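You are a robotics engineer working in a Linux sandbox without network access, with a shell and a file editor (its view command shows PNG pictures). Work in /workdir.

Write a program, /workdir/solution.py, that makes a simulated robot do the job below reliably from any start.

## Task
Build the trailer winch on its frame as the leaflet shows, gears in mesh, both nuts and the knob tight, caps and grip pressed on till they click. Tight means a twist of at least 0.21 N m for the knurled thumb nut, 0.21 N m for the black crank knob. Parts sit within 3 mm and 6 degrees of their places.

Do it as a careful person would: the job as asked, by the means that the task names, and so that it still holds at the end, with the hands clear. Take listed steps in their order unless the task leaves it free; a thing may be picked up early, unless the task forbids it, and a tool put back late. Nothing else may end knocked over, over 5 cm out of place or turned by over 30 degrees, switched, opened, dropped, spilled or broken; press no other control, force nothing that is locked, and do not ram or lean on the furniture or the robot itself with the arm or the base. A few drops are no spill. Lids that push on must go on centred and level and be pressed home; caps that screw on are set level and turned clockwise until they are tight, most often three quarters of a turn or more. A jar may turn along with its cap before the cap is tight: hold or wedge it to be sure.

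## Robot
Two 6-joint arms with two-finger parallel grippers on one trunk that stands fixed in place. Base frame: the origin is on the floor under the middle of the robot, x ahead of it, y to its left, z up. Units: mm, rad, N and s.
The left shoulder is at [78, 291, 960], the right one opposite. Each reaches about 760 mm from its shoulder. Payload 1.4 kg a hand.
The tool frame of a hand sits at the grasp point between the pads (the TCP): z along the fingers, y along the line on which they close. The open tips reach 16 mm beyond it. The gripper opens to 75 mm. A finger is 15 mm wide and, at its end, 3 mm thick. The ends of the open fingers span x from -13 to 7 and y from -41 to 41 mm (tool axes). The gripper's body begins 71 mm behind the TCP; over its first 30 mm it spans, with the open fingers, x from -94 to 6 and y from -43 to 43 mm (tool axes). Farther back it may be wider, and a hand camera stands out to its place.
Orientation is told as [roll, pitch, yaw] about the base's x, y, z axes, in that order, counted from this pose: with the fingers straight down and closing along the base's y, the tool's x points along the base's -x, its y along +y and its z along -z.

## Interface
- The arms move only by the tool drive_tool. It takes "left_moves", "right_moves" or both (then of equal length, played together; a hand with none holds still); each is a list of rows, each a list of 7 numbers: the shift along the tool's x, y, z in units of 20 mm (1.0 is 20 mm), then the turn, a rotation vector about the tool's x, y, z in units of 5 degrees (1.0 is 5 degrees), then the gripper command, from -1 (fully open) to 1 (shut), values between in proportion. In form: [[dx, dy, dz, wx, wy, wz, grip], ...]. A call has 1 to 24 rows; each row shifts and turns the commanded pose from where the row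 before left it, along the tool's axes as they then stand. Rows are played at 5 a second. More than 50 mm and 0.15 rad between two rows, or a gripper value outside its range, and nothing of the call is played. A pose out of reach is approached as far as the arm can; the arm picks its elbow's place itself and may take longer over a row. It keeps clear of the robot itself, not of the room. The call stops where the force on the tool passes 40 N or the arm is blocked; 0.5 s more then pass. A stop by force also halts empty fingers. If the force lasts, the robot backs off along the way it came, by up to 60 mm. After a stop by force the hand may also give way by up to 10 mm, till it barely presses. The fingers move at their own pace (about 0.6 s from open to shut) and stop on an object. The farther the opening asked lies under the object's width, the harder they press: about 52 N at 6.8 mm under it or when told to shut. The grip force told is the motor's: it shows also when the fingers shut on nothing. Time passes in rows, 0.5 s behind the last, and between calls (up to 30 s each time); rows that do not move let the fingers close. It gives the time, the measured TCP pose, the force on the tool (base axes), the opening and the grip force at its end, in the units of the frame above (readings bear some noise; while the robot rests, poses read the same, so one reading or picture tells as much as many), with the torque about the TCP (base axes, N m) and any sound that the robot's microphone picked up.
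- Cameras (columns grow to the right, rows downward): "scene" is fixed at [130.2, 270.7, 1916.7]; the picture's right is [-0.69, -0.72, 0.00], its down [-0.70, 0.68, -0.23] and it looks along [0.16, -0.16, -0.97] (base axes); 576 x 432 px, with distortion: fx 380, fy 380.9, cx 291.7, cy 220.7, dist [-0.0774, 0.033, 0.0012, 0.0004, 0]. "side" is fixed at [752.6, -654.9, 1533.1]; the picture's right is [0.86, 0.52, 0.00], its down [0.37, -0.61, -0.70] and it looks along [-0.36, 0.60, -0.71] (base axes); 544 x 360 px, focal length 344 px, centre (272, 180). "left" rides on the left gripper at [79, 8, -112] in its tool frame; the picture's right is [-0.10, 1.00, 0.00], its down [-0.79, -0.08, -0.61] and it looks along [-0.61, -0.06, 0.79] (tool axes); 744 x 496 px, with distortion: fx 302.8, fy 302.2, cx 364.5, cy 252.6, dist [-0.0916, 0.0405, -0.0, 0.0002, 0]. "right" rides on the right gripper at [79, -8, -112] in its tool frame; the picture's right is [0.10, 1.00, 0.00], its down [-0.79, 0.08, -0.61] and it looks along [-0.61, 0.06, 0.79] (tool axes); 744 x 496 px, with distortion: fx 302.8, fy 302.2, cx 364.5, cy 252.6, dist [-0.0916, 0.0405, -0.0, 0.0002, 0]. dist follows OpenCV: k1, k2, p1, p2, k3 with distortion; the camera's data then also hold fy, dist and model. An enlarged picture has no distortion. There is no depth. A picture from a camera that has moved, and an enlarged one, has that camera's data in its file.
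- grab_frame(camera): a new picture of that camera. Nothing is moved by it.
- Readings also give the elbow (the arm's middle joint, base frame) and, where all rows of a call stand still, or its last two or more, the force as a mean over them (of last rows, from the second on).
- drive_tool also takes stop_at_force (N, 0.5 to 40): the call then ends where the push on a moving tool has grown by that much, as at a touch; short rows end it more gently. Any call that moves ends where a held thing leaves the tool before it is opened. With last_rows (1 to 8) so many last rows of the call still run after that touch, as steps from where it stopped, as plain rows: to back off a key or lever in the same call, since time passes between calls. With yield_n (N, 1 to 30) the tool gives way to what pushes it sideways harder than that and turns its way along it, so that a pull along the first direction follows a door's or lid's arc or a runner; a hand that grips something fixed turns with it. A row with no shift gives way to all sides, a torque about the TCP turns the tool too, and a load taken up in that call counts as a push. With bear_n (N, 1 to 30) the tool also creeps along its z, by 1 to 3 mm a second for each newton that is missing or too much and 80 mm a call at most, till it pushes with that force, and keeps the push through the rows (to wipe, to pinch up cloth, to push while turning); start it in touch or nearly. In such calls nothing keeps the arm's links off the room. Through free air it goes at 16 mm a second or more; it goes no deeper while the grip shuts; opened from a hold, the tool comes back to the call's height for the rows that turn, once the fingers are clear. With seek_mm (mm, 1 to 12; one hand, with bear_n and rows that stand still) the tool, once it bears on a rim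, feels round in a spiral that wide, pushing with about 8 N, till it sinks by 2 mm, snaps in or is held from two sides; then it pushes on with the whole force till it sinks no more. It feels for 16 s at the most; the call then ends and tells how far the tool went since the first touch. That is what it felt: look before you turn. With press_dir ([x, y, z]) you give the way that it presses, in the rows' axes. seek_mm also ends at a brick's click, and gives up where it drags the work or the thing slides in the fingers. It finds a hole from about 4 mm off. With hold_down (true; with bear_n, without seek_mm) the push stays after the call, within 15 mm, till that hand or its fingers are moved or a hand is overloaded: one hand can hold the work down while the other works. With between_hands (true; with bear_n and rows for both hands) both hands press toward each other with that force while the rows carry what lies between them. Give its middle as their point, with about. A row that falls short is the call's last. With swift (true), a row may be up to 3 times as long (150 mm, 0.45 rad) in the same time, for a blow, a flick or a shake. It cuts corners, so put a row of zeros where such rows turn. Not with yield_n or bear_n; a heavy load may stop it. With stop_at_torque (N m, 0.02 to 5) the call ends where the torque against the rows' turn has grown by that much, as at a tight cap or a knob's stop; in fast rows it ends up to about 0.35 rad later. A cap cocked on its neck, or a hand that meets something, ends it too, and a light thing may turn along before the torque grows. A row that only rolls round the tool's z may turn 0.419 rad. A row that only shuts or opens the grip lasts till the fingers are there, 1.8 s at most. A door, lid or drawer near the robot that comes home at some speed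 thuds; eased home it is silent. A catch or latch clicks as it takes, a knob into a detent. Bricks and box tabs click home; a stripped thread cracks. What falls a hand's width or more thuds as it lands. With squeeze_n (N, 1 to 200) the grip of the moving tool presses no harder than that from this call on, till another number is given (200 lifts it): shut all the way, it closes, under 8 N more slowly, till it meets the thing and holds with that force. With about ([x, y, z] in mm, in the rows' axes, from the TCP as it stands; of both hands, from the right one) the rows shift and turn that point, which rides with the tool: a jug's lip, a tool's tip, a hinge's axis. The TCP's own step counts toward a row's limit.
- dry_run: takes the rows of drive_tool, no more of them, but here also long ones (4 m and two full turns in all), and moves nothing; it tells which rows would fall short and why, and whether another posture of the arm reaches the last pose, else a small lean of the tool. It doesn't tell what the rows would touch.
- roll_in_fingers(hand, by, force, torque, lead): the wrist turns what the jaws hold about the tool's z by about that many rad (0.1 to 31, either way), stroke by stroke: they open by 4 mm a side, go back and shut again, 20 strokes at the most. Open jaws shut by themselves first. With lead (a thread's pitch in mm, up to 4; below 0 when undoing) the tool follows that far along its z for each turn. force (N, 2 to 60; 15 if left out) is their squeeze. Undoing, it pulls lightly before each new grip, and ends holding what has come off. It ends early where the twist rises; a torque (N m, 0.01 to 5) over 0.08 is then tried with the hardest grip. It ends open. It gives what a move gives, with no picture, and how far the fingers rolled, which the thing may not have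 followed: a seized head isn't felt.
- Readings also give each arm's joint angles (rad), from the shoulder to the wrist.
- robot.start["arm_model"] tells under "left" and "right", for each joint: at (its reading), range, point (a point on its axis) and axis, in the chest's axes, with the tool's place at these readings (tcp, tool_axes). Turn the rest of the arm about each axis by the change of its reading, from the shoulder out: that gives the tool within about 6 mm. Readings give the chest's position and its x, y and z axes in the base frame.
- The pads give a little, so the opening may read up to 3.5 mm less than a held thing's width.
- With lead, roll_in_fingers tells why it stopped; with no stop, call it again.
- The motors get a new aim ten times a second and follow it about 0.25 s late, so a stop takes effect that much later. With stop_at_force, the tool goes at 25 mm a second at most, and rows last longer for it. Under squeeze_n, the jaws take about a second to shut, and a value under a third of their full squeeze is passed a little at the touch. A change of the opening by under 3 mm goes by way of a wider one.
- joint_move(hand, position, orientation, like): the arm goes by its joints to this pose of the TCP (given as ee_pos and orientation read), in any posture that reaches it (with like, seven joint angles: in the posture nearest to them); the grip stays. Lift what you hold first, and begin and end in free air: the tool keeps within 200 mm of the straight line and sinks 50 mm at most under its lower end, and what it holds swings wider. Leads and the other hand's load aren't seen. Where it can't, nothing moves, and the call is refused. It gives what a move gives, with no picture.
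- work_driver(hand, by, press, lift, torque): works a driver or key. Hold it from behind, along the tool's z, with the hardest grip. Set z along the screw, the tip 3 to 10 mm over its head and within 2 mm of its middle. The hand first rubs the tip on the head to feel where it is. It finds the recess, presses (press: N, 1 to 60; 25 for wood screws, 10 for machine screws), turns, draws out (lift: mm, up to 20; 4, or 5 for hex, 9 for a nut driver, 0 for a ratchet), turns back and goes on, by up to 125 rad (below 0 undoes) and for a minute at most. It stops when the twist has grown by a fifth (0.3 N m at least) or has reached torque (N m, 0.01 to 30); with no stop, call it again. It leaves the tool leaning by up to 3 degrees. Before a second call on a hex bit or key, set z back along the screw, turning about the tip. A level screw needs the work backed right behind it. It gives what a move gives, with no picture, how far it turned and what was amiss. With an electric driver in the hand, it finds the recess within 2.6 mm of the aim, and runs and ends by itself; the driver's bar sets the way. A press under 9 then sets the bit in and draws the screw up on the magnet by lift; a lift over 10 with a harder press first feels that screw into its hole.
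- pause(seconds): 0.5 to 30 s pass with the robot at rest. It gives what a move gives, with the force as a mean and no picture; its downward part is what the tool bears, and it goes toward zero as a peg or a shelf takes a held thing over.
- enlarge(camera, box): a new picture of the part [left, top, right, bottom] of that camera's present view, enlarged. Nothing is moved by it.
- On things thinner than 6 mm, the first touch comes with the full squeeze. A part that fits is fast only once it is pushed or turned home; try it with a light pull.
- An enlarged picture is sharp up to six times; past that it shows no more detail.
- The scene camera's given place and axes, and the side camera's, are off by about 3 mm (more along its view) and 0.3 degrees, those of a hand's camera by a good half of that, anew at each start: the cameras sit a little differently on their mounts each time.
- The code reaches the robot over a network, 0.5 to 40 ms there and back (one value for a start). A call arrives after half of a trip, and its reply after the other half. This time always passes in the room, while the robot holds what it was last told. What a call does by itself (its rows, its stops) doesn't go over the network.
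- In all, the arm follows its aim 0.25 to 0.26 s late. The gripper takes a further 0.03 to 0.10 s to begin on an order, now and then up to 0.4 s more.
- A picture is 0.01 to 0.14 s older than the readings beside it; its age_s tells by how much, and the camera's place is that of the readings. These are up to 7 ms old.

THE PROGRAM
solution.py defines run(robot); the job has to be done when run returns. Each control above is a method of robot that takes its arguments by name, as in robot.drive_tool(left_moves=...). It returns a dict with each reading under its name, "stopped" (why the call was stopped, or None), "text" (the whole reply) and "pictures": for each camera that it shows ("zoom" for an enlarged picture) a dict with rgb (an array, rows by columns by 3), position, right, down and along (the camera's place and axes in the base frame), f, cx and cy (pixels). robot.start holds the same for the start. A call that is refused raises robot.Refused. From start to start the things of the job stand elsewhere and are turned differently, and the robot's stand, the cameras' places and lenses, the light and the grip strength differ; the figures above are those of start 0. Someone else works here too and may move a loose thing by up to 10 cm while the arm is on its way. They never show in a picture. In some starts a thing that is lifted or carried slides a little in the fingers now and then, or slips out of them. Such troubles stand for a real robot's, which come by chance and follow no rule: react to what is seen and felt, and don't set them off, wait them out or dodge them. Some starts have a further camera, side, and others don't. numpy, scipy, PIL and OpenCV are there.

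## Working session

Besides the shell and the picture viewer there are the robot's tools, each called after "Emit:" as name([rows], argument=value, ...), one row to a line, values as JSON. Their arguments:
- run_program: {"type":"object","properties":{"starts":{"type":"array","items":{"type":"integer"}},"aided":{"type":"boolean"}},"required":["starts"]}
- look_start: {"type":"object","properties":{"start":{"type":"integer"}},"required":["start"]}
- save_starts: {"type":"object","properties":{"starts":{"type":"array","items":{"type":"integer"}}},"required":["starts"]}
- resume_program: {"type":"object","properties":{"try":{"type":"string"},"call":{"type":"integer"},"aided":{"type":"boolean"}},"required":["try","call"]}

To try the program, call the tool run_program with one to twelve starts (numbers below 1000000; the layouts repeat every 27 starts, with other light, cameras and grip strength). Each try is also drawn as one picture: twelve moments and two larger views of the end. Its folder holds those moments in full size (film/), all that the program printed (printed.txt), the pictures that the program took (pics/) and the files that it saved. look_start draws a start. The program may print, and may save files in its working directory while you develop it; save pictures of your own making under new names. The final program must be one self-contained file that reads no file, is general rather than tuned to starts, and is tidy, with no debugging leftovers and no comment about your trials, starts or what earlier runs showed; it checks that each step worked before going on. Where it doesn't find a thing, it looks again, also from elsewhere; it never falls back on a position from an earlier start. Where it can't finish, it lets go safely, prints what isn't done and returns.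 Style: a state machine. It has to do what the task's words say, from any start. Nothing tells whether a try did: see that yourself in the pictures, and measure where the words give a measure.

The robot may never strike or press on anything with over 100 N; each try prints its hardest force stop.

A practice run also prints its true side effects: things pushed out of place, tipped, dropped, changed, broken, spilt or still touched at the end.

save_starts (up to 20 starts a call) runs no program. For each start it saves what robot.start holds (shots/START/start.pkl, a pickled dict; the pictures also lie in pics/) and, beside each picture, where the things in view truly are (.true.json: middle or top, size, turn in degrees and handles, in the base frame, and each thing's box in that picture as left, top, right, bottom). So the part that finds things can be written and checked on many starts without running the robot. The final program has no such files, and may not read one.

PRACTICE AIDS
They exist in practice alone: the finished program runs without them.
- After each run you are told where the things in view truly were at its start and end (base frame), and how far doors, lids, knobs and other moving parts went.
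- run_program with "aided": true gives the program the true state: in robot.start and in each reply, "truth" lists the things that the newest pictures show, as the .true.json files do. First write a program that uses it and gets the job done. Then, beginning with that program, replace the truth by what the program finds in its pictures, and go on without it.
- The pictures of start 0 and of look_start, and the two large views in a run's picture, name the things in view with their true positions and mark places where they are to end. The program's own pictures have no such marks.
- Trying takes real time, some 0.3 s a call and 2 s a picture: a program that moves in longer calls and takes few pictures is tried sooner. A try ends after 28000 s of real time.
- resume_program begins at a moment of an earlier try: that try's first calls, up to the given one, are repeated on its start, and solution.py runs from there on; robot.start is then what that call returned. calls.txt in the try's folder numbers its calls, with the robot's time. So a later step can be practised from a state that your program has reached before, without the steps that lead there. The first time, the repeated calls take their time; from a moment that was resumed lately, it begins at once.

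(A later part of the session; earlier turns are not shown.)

```bash
cd /workdir && cat src/a_geometry.py src/b_shapes.py src/c_parts.py
```

```text
"""Builds the trailer winch on its frame, step by step as the leaflet shows."""
import functools
import itertools
from dataclasses import dataclass

import cv2
import numpy as np
from scipy.linalg import block_diag
from scipy.spatial import ConvexHull
from scipy.spatial.distance import cdist
from scipy.spatial.transform import Rotation

cv2.setNumThreads(1)

# ---------------------------------------------------------------- geometry
# Lengths are in mm, angles in rad, and a pose is a 4 x 4 matrix.

DEG = np.pi / 180
UP = np.array([0.0, 0.0, 1.0])
FINGERS_DOWN = np.diag([-1.0, 1.0, -1.0])
BENCH_Z = 740.0


def rx(a):
    c, s = np.cos(a), np.sin(a)
    return np.array([[1, 0, 0], [0, c, -s], [0, s, c]])


def ry(a):
    c, s = np.cos(a), np.sin(a)
    return np.array([[c, 0, s], [0, 1, 0], [-s, 0, c]])


def rz(a):
    c, s = np.cos(a), np.sin(a)
    return np.array([[c, -s, 0], [s, c, 0], [0, 0, 1]])


def rot(vector):
    return cv2.Rodrigues(np.array(vector, float))[0]


def rotvec(matrix):
    m = np.array(matrix[:3, :3])
    half = np.array([m[2, 1] - m[1, 2], m[0, 2] - m[2, 0], m[1, 0] - m[0, 1]]) / 2
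    sine, cosine = np.linalg.norm(half), (np.trace(m) - 1) / 2
    if cosine < -0.9:
        return cv2.Rodrigues(m)[0].ravel()
    return half * (np.arctan2(sine, cosine) / sine if sine > 1e-12 else 1.0)


def pose(position=(0, 0, 0), axes=None):
    out = np.eye(4)
    out[:3, 3] = position
    if axes is not None:
        out[:3, :3] = axes
    return out


def upright(x, y, z, yaw=0.0):
    return pose((x, y, z), rz(yaw))


def inv(p):
    return pose(-p[:3, :3].T @ p[:3, 3], p[:3, :3].T)


def apply(p, points):
    return np.asarray(points, float) @ p[:3, :3].T + p[:3, 3]


def shifted(p, by):
    return pose(by) @ p


def raised(p, height):
    return shifted(p, UP * height)


def turned(p, centre, axes):
    """The pose p after a turn about a point, both given in p's outer frame."""
    return pose(centre, axes) @ pose(-np.asarray(centre, float)) @ p


def nudge(step):
    """A small motion (shift, rotation vector) as a pose."""
    return pose(step[:3], rot(step[3:]))


def step_of(p):
    return np.r_[p[:3, 3], rotvec(p)]


def adjoint(p):
    """Maps a small motion in p's axes to the same motion in the outer frame."""
    out = np.zeros((6, 6))
    out[:3, :3] = out[3:, 3:] = p[:3, :3]
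    out[:3, 3:] = np.cross(p[:3, 3], p[:3, :3].T).T
    return out


def spread(*deviations):
    return np.diag(np.square(deviations, dtype=float))


def between(a, b, share):
    return pose(a[:3, 3] + (b[:3, 3] - a[:3, 3]) * share,
                a[:3, :3] @ rot(rotvec(inv(a) @ b) * share))


def yaw_of(p):
    return np.arctan2(p[1, 0] - p[0, 1], p[0, 0] + p[1, 1])


def bearing(v):
    return np.arctan2(v[1], v[0])


def lean_of(p):
    return np.arccos(np.clip(p[2, 2], -1, 1))


def wrap(angle, period=2 * np.pi):
    return (angle + period / 2) % period - period / 2


def norm(v):
    return np.linalg.norm(v, axis=-1)


def unit(v):
    return v / np.maximum(norm(v), 1e-9)[..., None]


def note(*what):  # DEV
    print(*what)  # DEV


def show(*what):  # DEV
    pass  # DEV
from a_geometry import *


# ------------------------------------------------------------------ shapes

def polar(radii, angles, at=(0, 0)):
    return np.stack([radii * np.cos(angles), radii * np.sin(angles)], -1) + at


def circle(radius, at=(0, 0)):
    return polar(radius, np.arange(0, 360, 4) * DEG, at)


def hexagon(across):
    return polar(across / np.sqrt(3), np.arange(30, 390, 60) * DEG)


def rounded(length, width, radius=0.0, at=(0, 0)):
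    x, y = length / 2 - radius, width / 2 - radius
    arc = np.linspace(0, 90, 9 if radius else 1)
    return np.vstack([polar(radius, (arc + 90 * i) * DEG, corner) for i, corner
                      in enumerate([(x, y), (-x, y), (-x, -y), (x, -y)])]) + at


def gear(count, tip, root, widths, phase=0.0):
    flank = list(zip(widths, (tip, (tip + root) / 2, root)))
    return toothed(count, [(-w, r) for w, r in flank[::-1]] + flank, phase)


def lobed(radius, depth):
    angles = np.arange(0, 360, 3) * DEG
    return polar(radius - depth * (1 - np.sin(5 * angles)) / 2, angles)


def toothed(count, profile, phase=0.0):
    """An outline that repeats a profile of (share of the pitch, radius)."""
    share, radii = np.array(profile).T
    angles = (np.arange(count)[:, None] + share).ravel() * 2 * np.pi / count
    return polar(np.tile(radii, count), angles + phase)


class Shape:
    """The edges that a camera sees on a thing, and the solids that it fills."""

    def __init__(self, spacing=0.7):
        self.spacing = spacing
        self.rims = np.zeros((0, 4, 3))   # point, direction, normals of the two faces
        self.flanks = np.zeros((0, 4))    # point on a rod's axis, radius
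        self.rods = np.zeros((0, 5))      # x, y, radius, foot, top
        self.boxes = np.zeros((0, 6))     # low corner, high corner
        self.hulls = []                   # planes of convex bodies that only hide things
        self.patches = []                 # colour, points on a top face that has it

    def rim(self, outline, z, face=1):
        """A level edge round an anticlockwise outline, on a top (1) or an underside (-1)."""
        corners = np.c_[outline, np.full(len(outline), z)]
        legs = np.roll(corners, -1, 0) - corners
        run = np.r_[0, np.cumsum(norm(legs))]
        at = np.arange(self.spacing / 2, run[-1], self.spacing)
        leg = np.searchsorted(run, at) - 1
        way = unit(legs)[leg]
        new = [corners[leg] + way * (at - run[leg])[:, None], way,
               np.cross(way, UP), np.tile(face * UP, (len(at), 1))]
        self.rims = np.vstack([self.rims, np.stack(new, 1)])
        return self

    def wire(self, *corners):
        for a, b in itertools.pairwise(np.array(corners, float)):
            points = np.linspace(a, b, int(norm(b - a) / self.spacing) + 3)[1:-1]
            self.rims = np.vstack([self.rims, [[p, unit(b - a), UP, -UP] for p in points]])
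        return self

    def prism(self, outline, foot, top):
        walls = np.cross(unit(np.c_[np.roll(outline, -1, 0) - outline, 0 * outline[:, 0]]), UP)
        for corner, before, after in zip(outline, np.roll(walls, 1, 0), walls):
            if np.cross(before, after)[2] > 0 and before @ after < 0.6:
                self.rims = np.vstack([self.rims, [
                    [(*corner, z), UP, before, after]
                    for z in np.arange(foot + 0.8, top - 0.8, self.spacing)]])
        return self.rim(outline, foot, -1).rim(outline, top)

    def holes(self, z, *radii, at=(0, 0)):
        for radius in radii:
            self.rim(circle(radius, at), z)
        return self

    def paint(self, colour, outline, z):
        self.patches.append((colour, np.c_[outline, np.full(len(outline), z)][::3]))
        return self

    def flank(self, radius, foot, top, at=(0, 0)):
        new = [(*at, z, radius) for z in np.arange(foot + 0.8, top - 0.8, self.spacing)]
        self.flanks = np.vstack([self.flanks, *new])
        return self

    def core(self, radius, foot, top, at=(0, 0)):
        self.rods = np.vstack([self.rods, (*at, radius, foot, top)])
        return self

    def rod(self, radius, foot, top, at=(0, 0)):
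        self.prism(circle(radius, at), foot, top)
        return self.flank(radius, foot, top, at).core(radius, foot, top, at)

    def pin(self, radius, foot, top, end, taper, at=(0, 0)):
        """A rod that narrows to the radius `end` over its last `taper` mm."""
        self.rim(circle(radius, at), foot, -1).rim(circle(end, at), top)
        self.flank(radius, foot, top - taper, at).core(radius, foot, top - taper, at)
        return self.core(end, top - taper - 1, top, at)

    def box(self, low, high):
        self.boxes = np.vstack([self.boxes, (*low, *high)])
        return self

    def hull(self, corners):
        self.hulls.append(np.unique(ConvexHull(corners).equations.round(4), axis=0))
        return self

    def slab(self, length, width, radius, foot, top, at=(0, 0)):
        self.prism(rounded(length, width, radius, at), foot, top)
        for half in {(length / 2, width / 2 - radius), (length / 2 - radius, width / 2)}:
            self.box((*np.subtract(at, half), foot), (*np.add(at, half), top))
        return self

    def bounds(self):
        x, y, r, foot, top = self.rods.T
        solids = np.vstack([self.boxes, np.c_[x - r, y - r, foot, x + r, y + r, top]])
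        return np.array([solids[:, :3].min(0), solids[:, 3:].max(0)])

    @property
    def height(self):
        return self.bounds[1, 2]

    def edges_from(self, eye):
        """Points and directions of all edges, with the rods' flanks as seen from there."""
        centre, radius = self.flanks[:, :3], self.flanks[:, 3:]
        away = (eye - centre) * (1, 1, 0)
        share = np.minimum(radius / np.maximum(norm(away), 1e-6)[:, None], 1)
        base = centre + unit(away) * radius * share
        side = np.cross(UP, unit(away)) * radius * np.sqrt(1 - share ** 2)
        facing = np.sum(self.rims[:, 2:] * (eye - self.rims[:, :1]), 2).max(1) > 0
        return (np.vstack([self.rims[facing, 0], base + side, base - side]),
                np.vstack([self.rims[facing, 1], np.tile(UP, (2 * len(base), 1))]))

    def hides(self, points, eye, margin):
        """Which points lie behind the solids, these grown by the margin."""
        ray = eye - points
        ray[np.abs(ray) < 1e-6] = 1e-6
        hidden = np.zeros(len(points), bool)
        flat = np.sum(ray[:, :2] ** 2, 1)
        for x, y, radius, foot, top in self.rods:
            a = (foot - margin - points[:, 2]) / ray[:, 2]
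            b = (top + margin - points[:, 2]) / ray[:, 2]
            enter, leave = np.maximum(np.minimum(a, b), 0), np.minimum(np.maximum(a, b), 1)
            off = points[:, :2] - (x, y)
            near = np.clip(-np.sum(off * ray[:, :2], 1) / flat, enter, leave)
            hidden |= (enter < leave) & (norm(off + ray[:, :2] * near[:, None]) < radius + margin)
        for box in self.boxes:
            a, b = (box[:3] - margin - points) / ray, (box[3:] + margin - points) / ray
            enter = np.maximum(np.minimum(a, b).max(1), 0)
            hidden |= enter < np.minimum(np.maximum(a, b).min(1), 1)
        for planes in self.hulls:
            rate = ray @ planes[:, :3].T
            cut = -(points @ planes[:, :3].T + planes[:, 3] - 0.5) / rate
            hidden |= np.where(rate < 0, cut, 0).max(1).clip(0) < np.where(rate > 0, cut, 1).min(1)
        return hidden

    def distance(self, points):
        """How far each point lies outside the solids."""
        best = np.full(len(points), np.inf)
        for x, y, radius, foot, top in self.rods:
            out = np.c_[norm(points[:, :2] - (x, y)) - radius,
                        np.maximum(foot - points[:, 2], points[:, 2] - top)]
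            best = np.minimum(best, norm(np.maximum(out, 0)) + np.minimum(out.max(1), 0))
        for box in self.boxes:
            out = np.maximum(box[:3] - points, points - box[3:])
            best = np.minimum(best, norm(np.maximum(out, 0)) + np.minimum(out.max(1), 0))
        return best
from b_shapes import *

# ------------------------------------------------------------------- parts
# A thing's origin is at its foot, on the axis of its hole. The frame's lies on top of its
# plate, with x from the left stud to the right one.

FRAME_HEIGHT = 23.0
LEFT_STUD, AXLE, BEARING, RIGHT_STUD = (-105, 0), (-30, 0), (32.5, 0), (105, 0)
PAWL_POST, STOP_PIN = (72, -20), (52, -31)
CRANK_PIN = (115, 0)
STAND_PEGS = ((-28, 0), (28, 0))


def frame_shape():
    s = Shape(1.0).slab(270, 120, 3, -FRAME_HEIGHT, -4).slab(249.8, 113.9, 12, -4, 0)
    s.rim(rounded(55, 14, 0, (62, 40)), 0.3).holes(0, 7.25, at=BEARING)
    for screw in itertools.product((-110, 110), (-44, 44)):
        s.holes(1.5, 4.4, at=screw)
    for stud in (LEFT_STUD, RIGHT_STUD):
        s.pin(4, 0, 84.7, 2.5, 3, stud)
    s.pin(6, 0, 83.5, 4.8, 1.2, AXLE).pin(3, 0, 19.3, 2.2, 0.8, STOP_PIN)
    s.pin(8, 0, 11.7, 7.3, 0.8, PAWL_POST).pin(4, 11.7, 29.6, 3, 1.2, PAWL_POST)
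    return s.paint("white", rounded(230, 104, 20), 0)


def drum_shape():
    s = Shape().prism(gear(40, 52.5, 47, (0.08, 0.205, 0.32)), 0, 8).core(47, 0, 8)
    s.rod(27, 8, 51).holes(51, 10.7, 7.15)
    return s.paint("brass", circle(41), 8).paint("blue", circle(19), 51)


def shaft_shape():
    s = Shape().rod(7, 0, 16).prism(gear(10, 15, 9.4, (0.05, 0.19, 0.3), 90 * DEG), 16, 26)
    s.core(9.4, 16, 26).prism(hexagon(15), 26, 37).core(7.5, 26, 37).rod(7, 37, 110)
    return s.prism(hexagon(10), 110, 119).core(5, 110, 119).pin(3.75, 119, 130, 2.5, 1.5)


def ring_shape():
    s = Shape().prism(toothed(12, [(0, 18), (0.06, 14.6)]), 0, 10).core(14.6, 0, 10)
    return s.rim(hexagon(16.3), 10).paint("black", circle(12), 10)


def pawl_shape():
    outline = np.vstack([polar(9, np.linspace(-129.5, 129.5, 60) * DEG), (-34.9, 1), (-34.9, -1)])
    s = Shape().prism(outline, 0, 10).core(9, 0, 10).holes(10, 4.55)
    for x, half in ((-14, 5), (-22, 3.4), (-29, 2), (-34.5, 0.9)):
        s.box((x, -half, 0), (0, half, 10))
    return s.paint("red", np.vstack([circle(6.8), rounded(18, 2, 1, (-17, 0))]), 10)


def plate_shape():
    s = Shape(1.0).slab(250, 48, 12, 0, 4)
    for at, radius in ((LEFT_STUD, 4.5), (AXLE, 6.3), (BEARING, 9.85), (RIGHT_STUD, 4.5)):
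        s.holes(4, radius, at=at)
    return s.paint("white", rounded(230, 36, 15), 4)


def crank_shape():
    outline = rounded(138.3, 26, 6.3, (56.15, 0))
    outline[:, 1] -= 2.9 * np.sign(outline[:, 1]) * (outline[:, 0] > 50)
    s = Shape().prism(outline, 0, 10).rim(hexagon(10.6), 10).pin(5, 10, 50, 4.2, 1, CRANK_PIN)
    s.box((-11, -11.3, 0), (50, 11.3, 10)).box((40, -9.6, 0), (122, 9.6, 10))
    return s.paint("white", rounded(85, 10, 5, (55, 0)), 10)


def nut_shape():
    s = Shape().core(9.5, 0, 5).rim(circle(14.2), 5.2, -1).flank(14.3, 5, 13).core(14, 5, 12.6)
    s.holes(12.8, 14.2).core(13.2, 5, 14).holes(14, 4.95)
    return s.paint("brass", circle(9), 14)


def knob_shape():
    s = Shape().core(8.3, 0, 5).rim(lobed(17, 3), 5, -1).rim(lobed(16.3, 3), 15.8)
    for lobe in polar(11, np.arange(18, 360, 72) * DEG):
        s.flank(6, 5, 15, lobe).core(5.9, 5, 15, lobe)
    s.core(13, 5, 16).holes(16, 8.45, 4.55)
    return s.paint("black", circle(11), 16).paint("brass", circle(6.6), 16)


def stand_shape():
    s = Shape(1.0).slab(100, 40, 0, 0, 6)
    for peg in STAND_PEGS:
        s.core(9, 6, 19, peg).pin(5.1, 19, 25.2, 4, 1, peg)
    return s.paint("wood", rounded(10, 30, 5), 6)


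def rack_shape():
    s = Shape(1.0).box((-67, -10, 0), (67, 10, 6))
    return s.slab(12, 80, 0, 0, 14, (-67, 0)).slab(12, 80, 0, 0, 14, (67, 0))


def leaflet_shape():
    s = Shape()
    for z in range(0, 300, 30):
        s.box((-220, 0.45 * z - 2, z), (220, 250, z + 30))
    return s


# A finger's cross-sections in tool axes: z, least x and thickness.
FINGER = np.array([(16, -5, 3.2), (4, -16, 4.8), (-11, -29, 7.5), (-25, -42, 12.5), (-39, -60, 17.5),
                   (-50, -96, 22.5), (-66, -96, 23)], float)


def finger_shape(side):
    s = Shape()
    for wire in (((-41.7, 1.57, -24.8), (-16.2, -0.13, 3.2)), ((-3.4, 0, 15.95), (4.6, 0, 15.95)),
                 ((6.6, 0.3, 14.85), (6.6, 2.4, 14.85)), ((6.1, 4.78, 4.2), (6.1, 7.44, -10.8)),
                 ((6.1, 8.1, -12.8), (6.1, 13.1, -24.8))):
        s.wire(*np.multiply(wire, (1, side, 1)))
    for sections in (FINGER[:3], FINGER[2:5], FINGER[4:]):
        s.hull([(x, side * y, z) for z, back, thick in sections for x in (back, 7) for y in (0, thick)])
    return s


def palm_shape():
    s = Shape().box((-95, -44, -91), (7, 44, -66)).core(32, -200, -91, (-44, 0))
    return s.box((68, -25, -142), (104, 25, -104)).box((0, -16, -130), (70, 16, -100))


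SHAPES = {
    "finger": finger_shape(1),
    "thumb": finger_shape(-1),
    "palm": palm_shape(),
    "frame": frame_shape(),
    "washer": Shape().rod(16, 0, 2.5).holes(2.5, 7.15).paint("white", circle(11.5), 2.5),
    "drum": drum_shape(),
    "cheek": Shape().rod(40, 0, 1.8).rod(12.85, 1.8, 12).holes(12, 7.1)
                    .paint("brass", circle(30), 1.8),
    "shaft": shaft_shape(),
    "ring": ring_shape(),
    "pawl": pawl_shape(),
    "yellow cap": Shape().pin(8, 0, 11.6, 7.35, 1.5).paint("yellow", circle(4), 11.6),
    "tube": Shape().rod(9.5, 0, 70).holes(70, 4.6).paint("white", circle(7), 70),
    "plate": plate_shape(),
    "bush": Shape().rod(8.8, 0, 3.85).rod(13.5, 3.85, 12.6).holes(12.6, 7)
                   .paint("bronze", circle(10.2), 12.6),
    "nut": nut_shape(),
    "blue cap": Shape().pin(11, 0, 13.4, 10.4, 1.5).paint("blue", circle(6), 13.4),
    "crank": crank_shape(),
    "knob": knob_shape(),
    "grip": Shape().pin(12.5, 0, 62, 10.6, 3).paint("black", circle(6), 62),
    "stand": stand_shape(),
    "rack": rack_shape(),
    "block": Shape(1.0).slab(50, 50, 0, 0, 20).paint("wood", circle(20), 20),
    "leaflet": leaflet_shape(),
}
# The turn after which a thing looks the same again; the others are round.
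PERIODS = {kind: degrees * DEG for kind, degrees in dict(
    frame=360, drum=9, shaft=180, ring=60, pawl=360, plate=360, crank=360, knob=72,
    stand=180, rack=180, block=90).items()}


@dataclass(eq=False)
class Thing:
    kind: str
    local: np.ndarray         # its pose on its carrier
    carrier: object = None    # an arm, another thing, or None for the bench

    @property
    def shape(self):
        return SHAPES[self.kind]

    @property
    def pose(self):
        return self.local if self.carrier is None else self.carrier.pose @ self.local

    @property
    def at(self):
        return self.pose[:3, 3]

    def slopes(self):
        """How it moves in the base frame with each of its unknowns."""
        return adjoint(self.pose)

    def correct(self, step):
        self.local = self.local @ nudge(step)
```

```bash
cd /workdir && cat src/g_arm.py src/i_routes.py
```

```text
from f_tracker import *

# -------------------------------------------------------------------- arms
# The six joints: swing, shoulder, elbow, wrist pitch, wrist yaw, roll.

SIDES = {"left": 1, "right": -1}
LINKS = np.array([264.0, 252.24, 74.0])
ELBOW_KINK = 0.24017
WRIST_TO_TCP = np.array([44.0, 0.0, 166.3])
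JOINT_AXES = np.array([(0, 0, 1), (0, 1, 0), (0, 1, 0), (0, 1, 0), (-1, 0, 0), (0, 0, 1)], float)
JOINT_LOW = np.array([-2.0, -0.9, 0.3, -1.536, -1.536, -2.059])
JOINT_HIGH = np.array([2.0, 2.059, 2.7, 1.536, 1.536, 2.059])
# Each link's mass in kg, and where it lies from the link's joint.
MASSES = ((1.2, (0, 0, 132)), (1.0, (0, 0, 126)), (0.45, (0, 0, 37)), (0.4, (0, 0, 20)),
          (0.6, (0, 0, 80)))
STIFFNESS = np.array([80, 80, 80, 10, 10, 10]) * 1e3    # N mm to a rad
WRIST_LEVERS = np.array([0, 0, 0, 240, 170, 80.0])
FULL_OPENING = 75.0
# An arm's errors: joint offsets, bending under weight, shift and lean of its foot, link lengths,
# and what is left at the tool in the present posture.
OFFSETS, BENDING, FOOT, LENGTHS, REST = np.split(np.arange(24), [6, 10, 15, 18])
REST_DOUBT = spread(0.4, 0.4, 0.4, 0.002, 0.002, 0.002)
ARM_DOUBT = block_diag(spread(0.6, 0.8, 1.0, 3.5, 2.8, 3.0) * DEG ** 2,
                       spread(0.3, 2, 3, 6) * 1e-6, spread(20, 12, 7, 0.014, 0.014),
                       spread(1, 1, 1), REST_DOUBT)


def chain(q, links=LINKS):
    """The poses of the six joints and of the tool, from the arm's foot."""
    frames = [pose(axes=rz(q[0]))]
    for shift, axes in (((20, 0, 0), ry(q[1])), ((0, 0, links[0]), ry(q[2] - ELBOW_KINK)),
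                        ((0, 0, links[1]), ry(q[3] + ELBOW_KINK)), ((0, 0, links[2]), rx(-q[4])),
                        (0, rz(q[5])), (WRIST_TO_TCP, None)):
        frames.append(frames[-1] @ pose(shift, axes))
    return np.array(frames)


def joints_for(tool, links=LINKS):
    """The joint angles for a tool pose from the foot; the elbow is overbent if out of reach."""
    wrist = apply(tool, -WRIST_TO_TCP)
    swing = bearing(wrist)
    axes = rz(-swing) @ tool[:3, :3]
    pitch, yaw = np.arctan2(axes[0, 2], axes[2, 2]) % (2 * np.pi), np.arcsin(axes[1, 2].clip(-1, 1))
    roll = bearing((rx(yaw) @ ry(-pitch) @ axes)[:, 0])
    out = np.hypot(*wrist[:2]) - 20 - links[2] * np.sin(pitch)
    up = wrist[2] - links[2] * np.cos(pitch)
    cosine = (out ** 2 + up ** 2 - links[0] ** 2 - links[1] ** 2) / (2 * links[0] * links[1])
    bend = np.arccos(np.clip(cosine, -1, 1))
    shoulder = np.arctan2(out, up) - np.arctan2(np.sin(bend), links[0] / links[1] + np.cos(bend))
    elbow = bend + ELBOW_KINK
    return np.array([swing, shoulder, elbow, pitch - shoulder - elbow, yaw, roll])


def jacobian(frames, point):
    axes = np.einsum("nij,nj->ni", frames[:6, :3, :3], JOINT_AXES)
    return np.hstack([np.cross(axes, point - frames[:6, :3, 3]), axes]).T


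def weight_torques(frames):
    """What the arm's own weight puts on each joint, in N m."""
    axes = np.einsum("nij,nj->ni", frames[:6, :3, :3], JOINT_AXES)
    torques = np.zeros(6)
    for link, (mass, centre) in enumerate(MASSES, 1):
        lever = apply(frames[link], centre) - frames[:6, :3, 3]
        moment = lever[:, 0] * axes[:, 1] - lever[:, 1] * axes[:, 0]
        torques[:link + 1] += 9.81e-3 * mass * moment[:link + 1]
    return torques


def leeway(q):
    """How far the joints are from their limits."""
    return min((q - JOINT_LOW).min(), (JOINT_HIGH - q).min())


def tool_axes(heading, tilt):
    """Fingers that close level and lean from straight down toward the heading."""
    return rz(heading) @ ry(-tilt) @ FINGERS_DOWN


class Stopped(Exception):
    """The arm has run into something."""


class Arm:
    def __init__(self, robot, hand, tracker):
        self.robot, self.hand, self.tracker = robot, hand, tracker
        self.side = SIDES[hand]
        self.foot = pose((60, 300 * self.side, 960))
        self.carrier = self.held = None
        self.errors = np.zeros(len(ARM_DOUBT))
        self.errors[[1, *BENDING]] = -0.01, 0.0011, 0.0, 0.008, 0.01
        self.friction = np.array([5.0, 15.0, 14.0, 12.0, 10.0, 8.0]) * 1e-3    # as dead bands
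        self.sag = np.zeros(6)
        self.opening, self.squeeze = FULL_OPENING, 200
        self.q = None
        self.read(robot.start)
        self.command = self.reading
        self.eye = Thing("camera", np.eye(4), self)
        self.lens = View(robot.start["pictures"][hand])
        self.mount = inv(self.reading) @ self.lens.camera
        tracker.enter(self, ARM_DOUBT)
        tracker.enter(self.eye, spread(1.7, 1.7, 1.7, 0.003, 0.003, 0.003))
        tracker.measure(tracker.slopes(self, None, pose(self.at))[:3],
                        self.reading[:3, 3] - self.at, spread(10, 10, 8))

    # -- where it is

    def read(self, reply):
        self.reply = reply
        roll, pitch, yaw = reply[f"{self.hand}_orientation"]
        self.reading = pose(reply[f"{self.hand}_ee_pos"],
                            rz(yaw) @ ry(pitch) @ rx(roll) @ FINGERS_DOWN)
        self.width = reply[f"{self.hand}_grip_width"]
        q = joints_for(inv(self.foot) @ self.reading)
        if self.q is not None:
            kept = np.exp(-norm(q - self.q) / 0.5)
            self.errors[REST] *= kept
            self.tracker.fade(self.tracker.slots[self][REST], kept, (1 - kept ** 2) * REST_DOUBT)
        self.q, self._slopes = q, None
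        self.correct(0)

    def correct(self, step):
        self.errors = self.errors + step
        self.pose = self.frames(self.q)[-1]
        self.at = self.pose[:3, 3]

    def gripper(self, tool=None, width=None):
        tool = self.pose if tool is None else tool
        half = (self.width if width is None else width) / 2
        return [Thing("finger", tool @ pose((0, half, 0))), Thing("thumb", tool @ pose((0, -half, 0))),
                Thing("palm", tool)]

    def slopes(self):
        if self._slopes is None:
            probes = np.sqrt(ARM_DOUBT) * 1e-3
            self._slopes = np.stack([
                step_of(self.frames(self.q, self.errors + d)[-1] @ inv(self.pose)) / d.max()
                for d in probes], 1)
        return self._slopes

    def true_foot(self, errors):
        return self.foot @ nudge(np.r_[errors[FOOT], 0])

    @staticmethod
    def joint_errors(q, errors):
        return errors[OFFSETS] + np.r_[0, errors[BENDING], 0] * weight_torques(chain(q))

    def frames(self, q, errors=None):
        """Where the joints and the tool truly are when the joints read so."""
        errors = self.errors if errors is None else errors
        frames = self.true_foot(errors) @ chain(q + self.joint_errors(q, errors),
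                                                LINKS + errors[LENGTHS])
        frames[-1] = frames[-1] @ nudge(errors[REST])
        return frames

    def solve(self, tool):
        """What the joints read with the tool truly there; None if it is out of reach."""
        q = joints_for(inv(self.true_foot(self.errors)) @ tool @ inv(nudge(self.errors[REST])),
                       LINKS + self.errors[LENGTHS])
        if q[2] <= ELBOW_KINK or leeway(q) < -0.15:
            return None
        q = q - self.joint_errors(q - self.errors[OFFSETS], self.errors)
        return q if leeway(q) > 0.01 else None

    def solve_near(self, tool):
        """The joints for that pose, drawn in toward the foot as far as is needed to reach it."""
        inward = unit((self.foot[:3, 3] - tool[:3, 3]) * (1, 1, 0))
        for distance in np.arange(0, 20) ** 2:
            q = self.solve(shifted(tool, inward * distance))
            if q is not None:
                return q
        return None

    @property
    def aim(self):
        """The joint angles at which the present command would let it rest."""
        return joints_for(inv(self.foot) @ self.command) + self.sag

    # -- how it moves

    def play(self, path, **options):
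        """Commands these joint angles, one to a row, or more rows where the step is long."""
        poses, grip, heard = [self.command], 1 - 2 * self.opening / FULL_OPENING, ""
        for q in path:
            start, goal = poses[-1], self.foot @ chain(np.clip(q - self.sag, JOINT_LOW, JOINT_HIGH))[-1]
            step = step_of(inv(start) @ goal)
            count = int(max(norm(step[:3]) / 48, norm(step[3:]) / 0.145)) + 1
            poses += [between(start, goal, (k + 1) / count) for k in range(count)]
        rows = [[*step_of(inv(a) @ b) / np.repeat([20, 5 * DEG], 3), grip]
                for a, b in itertools.pairwise(poses)]
        for first in range(0, len(rows), 24):
            moves = np.array(rows[first:first + 24]).tolist()
            self.read(self.robot.drive_tool(**{f"{self.hand}_moves": moves},
                                            squeeze_n=self.squeeze, **options))
            self.command = poses[first + len(moves)]
            heard += self.reply["text"]
            if self.reply["stopped"]:
                self.command = self.reading
                raise Stopped(self.reply["stopped"])
        return heard

    def follow(self, path, in_air=False):
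        """Goes through these joint angles, each moving joint led by its dead band."""
        path, led, stuck, sense = np.array(path), [], self.q, np.zeros(6)
        for q in path:
            moving = np.abs(q - stuck) > 1.5e-3
            sense, stuck = np.where(moving, np.sign(q - stuck), sense), np.where(moving, q, stuck)
            led.append(q + 0.9 * self.friction * sense)
        heard = self.play([*led, led[-1], path[-1]])
        if in_air:
            lag = np.clip(path[-1] - self.q - 0.1 * self.friction * sense, -0.006, 0.006)
            self.friction = np.clip(self.friction + 0.15 * lag * sense, 0.003, 0.025)
            self.sag -= 0.15 * lag
        return heard

    def slide(self, goal, stride=12.0, in_air=False):
        """Takes the tool straight to that pose."""
        step = step_of(inv(self.pose) @ goal)
        count = int(max(norm(step[:3]) / stride, norm(step[3:]) / 0.1)) + 1
        path = [self.solve_near(between(self.pose, goal, (k + 1) / count)) for k in range(count)]
        return self.follow([q for q in path if q is not None] or [self.q], in_air)

    def shake_down(self, q, size=1.4, rows=6):
        """A dying shiver, after which friction leaves the joints nearly where they are told."""
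        swing = self.friction * (1, 1, -1, -1, -1, 1)
        self.play([q + swing * (-1) ** k * amount
                   for k, amount in enumerate(np.linspace(size, 0.6, rows))] + [q])
        self.sag += 0.8 * np.clip(self.q - q, -0.03, 0.03)

    def shortfall(self, goal, point):
        """The turns of shoulder and wrist that bring a point on the tool to its place in the goal."""
        here = apply(self.pose, point)
        miss = np.r_[apply(goal, point) - here, rotvec(goal @ inv(self.pose))[2]]
        joints, change = [1, 3, 4, 5], np.zeros(6)
        slopes = jacobian(self.frames(self.q), here)[np.ix_([0, 1, 2, 5], joints)]
        weights = np.array([1, 1, 1, 100.0])
        slopes = np.vstack([slopes * weights[:, None], 10 * np.eye(4)])
        change[joints] = np.linalg.lstsq(slopes, np.r_[miss * weights, np.zeros(4)])[0]
        return change

    def settle(self, goal, point=(0, 0, 0), above=0.0, within=0.3):
        """Comes to rest where the shoulder alone, sinking by `above`, would reach the goal."""
        q = self.solve_near(goal)
        lift = np.zeros(6)
        lift[1] = above / jacobian(self.frames(q), apply(goal, point))[2, 1]
        for _ in range(3):
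            if np.all(np.abs(q + lift - self.q) < (0.006, 0.004, 0.007, 0.012, 0.012, 0.02)):
                break
            self.shake_down(q + lift)
            note("  shake", np.round((self.q - q - lift) * 1e3, 1))
        lead, sense = self.q, np.zeros(6)
        for _ in range(4):
            change = self.shortfall(goal, point)
            note("  step", np.round(change[3:] * 1e3, 1), np.round(self.friction * 1e3, 1))
            moving = np.abs(change) * WRIST_LEVERS > within
            if not moving.any():
                break
            lead = lead + moving * (change + 0.9 * self.friction * (np.sign(change) - sense))
            sense = np.where(moving, np.sign(change), sense)
            self.play([lead, lead])

    def sink(self, depth):
        """Lowers the tool by the shoulder alone, which keeps what settle has gained."""
        change = np.eye(6)[1] * -depth / jacobian(self.frames(self.q), self.at)[2, 1]
        self.follow(np.linspace(self.q, self.q + change, int(abs(depth) / 3) + 2)[1:])

    def grip(self, opening, squeeze=200):
        self.opening, self.squeeze = np.clip(opening, 0, FULL_OPENING), squeeze
        self.play([self.aim])
from h_scene import *


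# ------------------------------------------------------ clearance and routes

def skin(shape, stride):
    """Points all over a shape's solids."""
    def ticks(low, high):
        return np.linspace(low, high, int((high - low) / stride) + 2)

    points = []
    for box in shape.boxes:
        grid = np.array(list(itertools.product(*map(ticks, box[:3], box[3:]))))
        points.append(grid[np.any((grid == box[:3]) | (grid == box[3:]), 1)])
    for x, y, radius, foot, top in shape.rods:
        rim = polar(radius, ticks(0, 2 * np.pi * radius) / radius, (x, y))
        points.append([(*p, z) for p in rim for z in ticks(foot, top)])
    return np.vstack(points)


def finger_skin():
    points = []
    for z in (16, 12, 8, 3, -3, -10, -17, -25, -33, -42, -52, -66):
        back, thick = (np.interp(-z, -FINGER[:, 0], FINGER[:, k]) for k in (1, 2))
        for x in np.linspace(back, 7, int((7 - back) / 7) + 3):
            points += [(x, y, z) for y in np.linspace(0, thick, 2 + int(thick / 8) * (x in (back, 7)))]
    return np.array(points)


FINGER_SKIN = finger_skin()
PALM_SKIN = skin(SHAPES["palm"], 11)
PARKED = np.array([1.5, 0.05, 1.68, 1.4, 0, 0])


@functools.cache
def part_skin(kind):
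    return skin(SHAPES[kind], 8)


def gripper_skin(width):
    finger = FINGER_SKIN + (0, width / 2, 0)
    return np.vstack([finger, finger * (1, -1, 1), PALM_SKIN])


def clearance(points, things, horizon=40.0):
    """The least distance between the points and the things, if it is under the horizon."""
    least = horizon
    for thing in things:
        local = apply(inv(thing.pose), points)
        low, high = thing.shape.bounds
        reach = max(least, 0)
        near = local[np.all((local > low - reach) & (local < high + reach), 1)]
        if len(near):
            least = min(least, thing.shape.distance(near).min())
    return least


def balls(frames):
    """Balls, as centre and radius, that hold the forearm, the wrist and the gripper."""
    forearm = np.c_[np.linspace(frames[2, :3, 3], frames[3, :3, 3], 6), np.full(6, 45)]
    hand = np.array([(-44, 0, -166, 55), (-60, 0, -85, 62), (-20, 0, -75, 58), (86, 0, -123, 32),
                     (40, 0, -115, 30), (-15, 0, -25, 45), (0, 0, 0, 32)], float)
    return np.vstack([forearm, np.c_[apply(frames[-1], hand[:, :3]), hand[:, 3]]])


def gap_between(a, b):
    return (cdist(a[:, :3], b[:, :3]) - a[:, 3:] - b[:, 3]).min()


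def other_arm_balls(scene, arm):
    other = scene.other(arm)
    out = balls(other.frames(other.q))
    if other.held:
        load = apply(other.held.pose, part_skin(other.held.kind))[::5]
        out = np.vstack([out, np.c_[load, np.zeros(len(load))]])
    return out


def column(arm, tool, height):
    """The joints along the way straight up from a pose."""
    count = int(height / 25) + 1
    path = [arm.solve_near(raised(tool, height * k / count)) for k in range(1, count + 1)]
    return [q for q in path if q is not None] if height else []


def sweep(a, b):
    """Joint angles from one posture to another, in rows that start and end gently."""
    frames = [chain(q)[-1] for q in np.linspace(a, b, 5)]
    steps = np.array([step_of(inv(p) @ q) for p, q in itertools.pairwise(frames)])
    count = int(4 * max(norm(steps[:, :3]).max() / 38, norm(steps[:, 3:]).max() / 0.13)) + 1
    shares = (np.arange(count + 1) + 0.5).clip(max=count) / count
    return list(a + (b - a) * shares[:, None])


def plan_route(scene, arm, goal):
    """A way up, across and down to these joint angles, and how near it comes to the other arm."""
    cloud = gripper_skin(max(arm.width, arm.opening))[::3]
    if arm.held:
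        cloud = np.vstack([cloud, apply(arm.held.local, part_skin(arm.held.kind))])
    things = [t for t in [*scene.things, scene.leaflet] if t and t is not arm.held]
    start, end = arm.pose, arm.frames(goal)[-1]

    def room(q):
        points = apply(arm.frames(q)[-1], cloud)
        return min(clearance(points, things), points[:, 2].min() - BENCH_Z)

    choices = []
    for level in (0, *range(810, 1100, 35)):
        up = [arm.q, *column(arm, start, max(level - start[2, 3], 0))]
        down = [goal, *column(arm, end, max(level - end[2, 3], 0))]
        across = sweep(up[-1], down[-1])
        checked = np.linspace(up[-1], down[-1], 2 * len(across))
        wanted = min(22.0, 4 + norm(start[:3, 3] - end[:3, 3]) / 4 + 100 * norm(goal - arm.q))
        choices.append((min(map(room, checked)), up[1:] + across + down[-2::-1]))
        if choices[-1][0] >= wanted:
            break
    path = max(choices, key=lambda choice: choice[0])[1]
    others = other_arm_balls(scene, arm)
    note("  route", arm.hand, np.round([c[0] for c in choices]), len(path))
    return path, min(gap_between(balls(arm.frames(q)), others) for q in path)


def travel(scene, arm, goal):
    """Takes the arm to these joint angles; the other one makes way if it has to."""
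    path, gap = plan_route(scene, arm, goal)
    other = scene.other(arm)
    if gap < min(15, gap_between(balls(arm.frames(arm.q)), other_arm_balls(scene, arm)) - 5):
        other.follow(plan_route(scene, other, parked(other))[0])
    arm.follow(path, in_air=True)


def parked(arm):
    return PARKED * (arm.side, 1, 1, 1, 1, 1)
```

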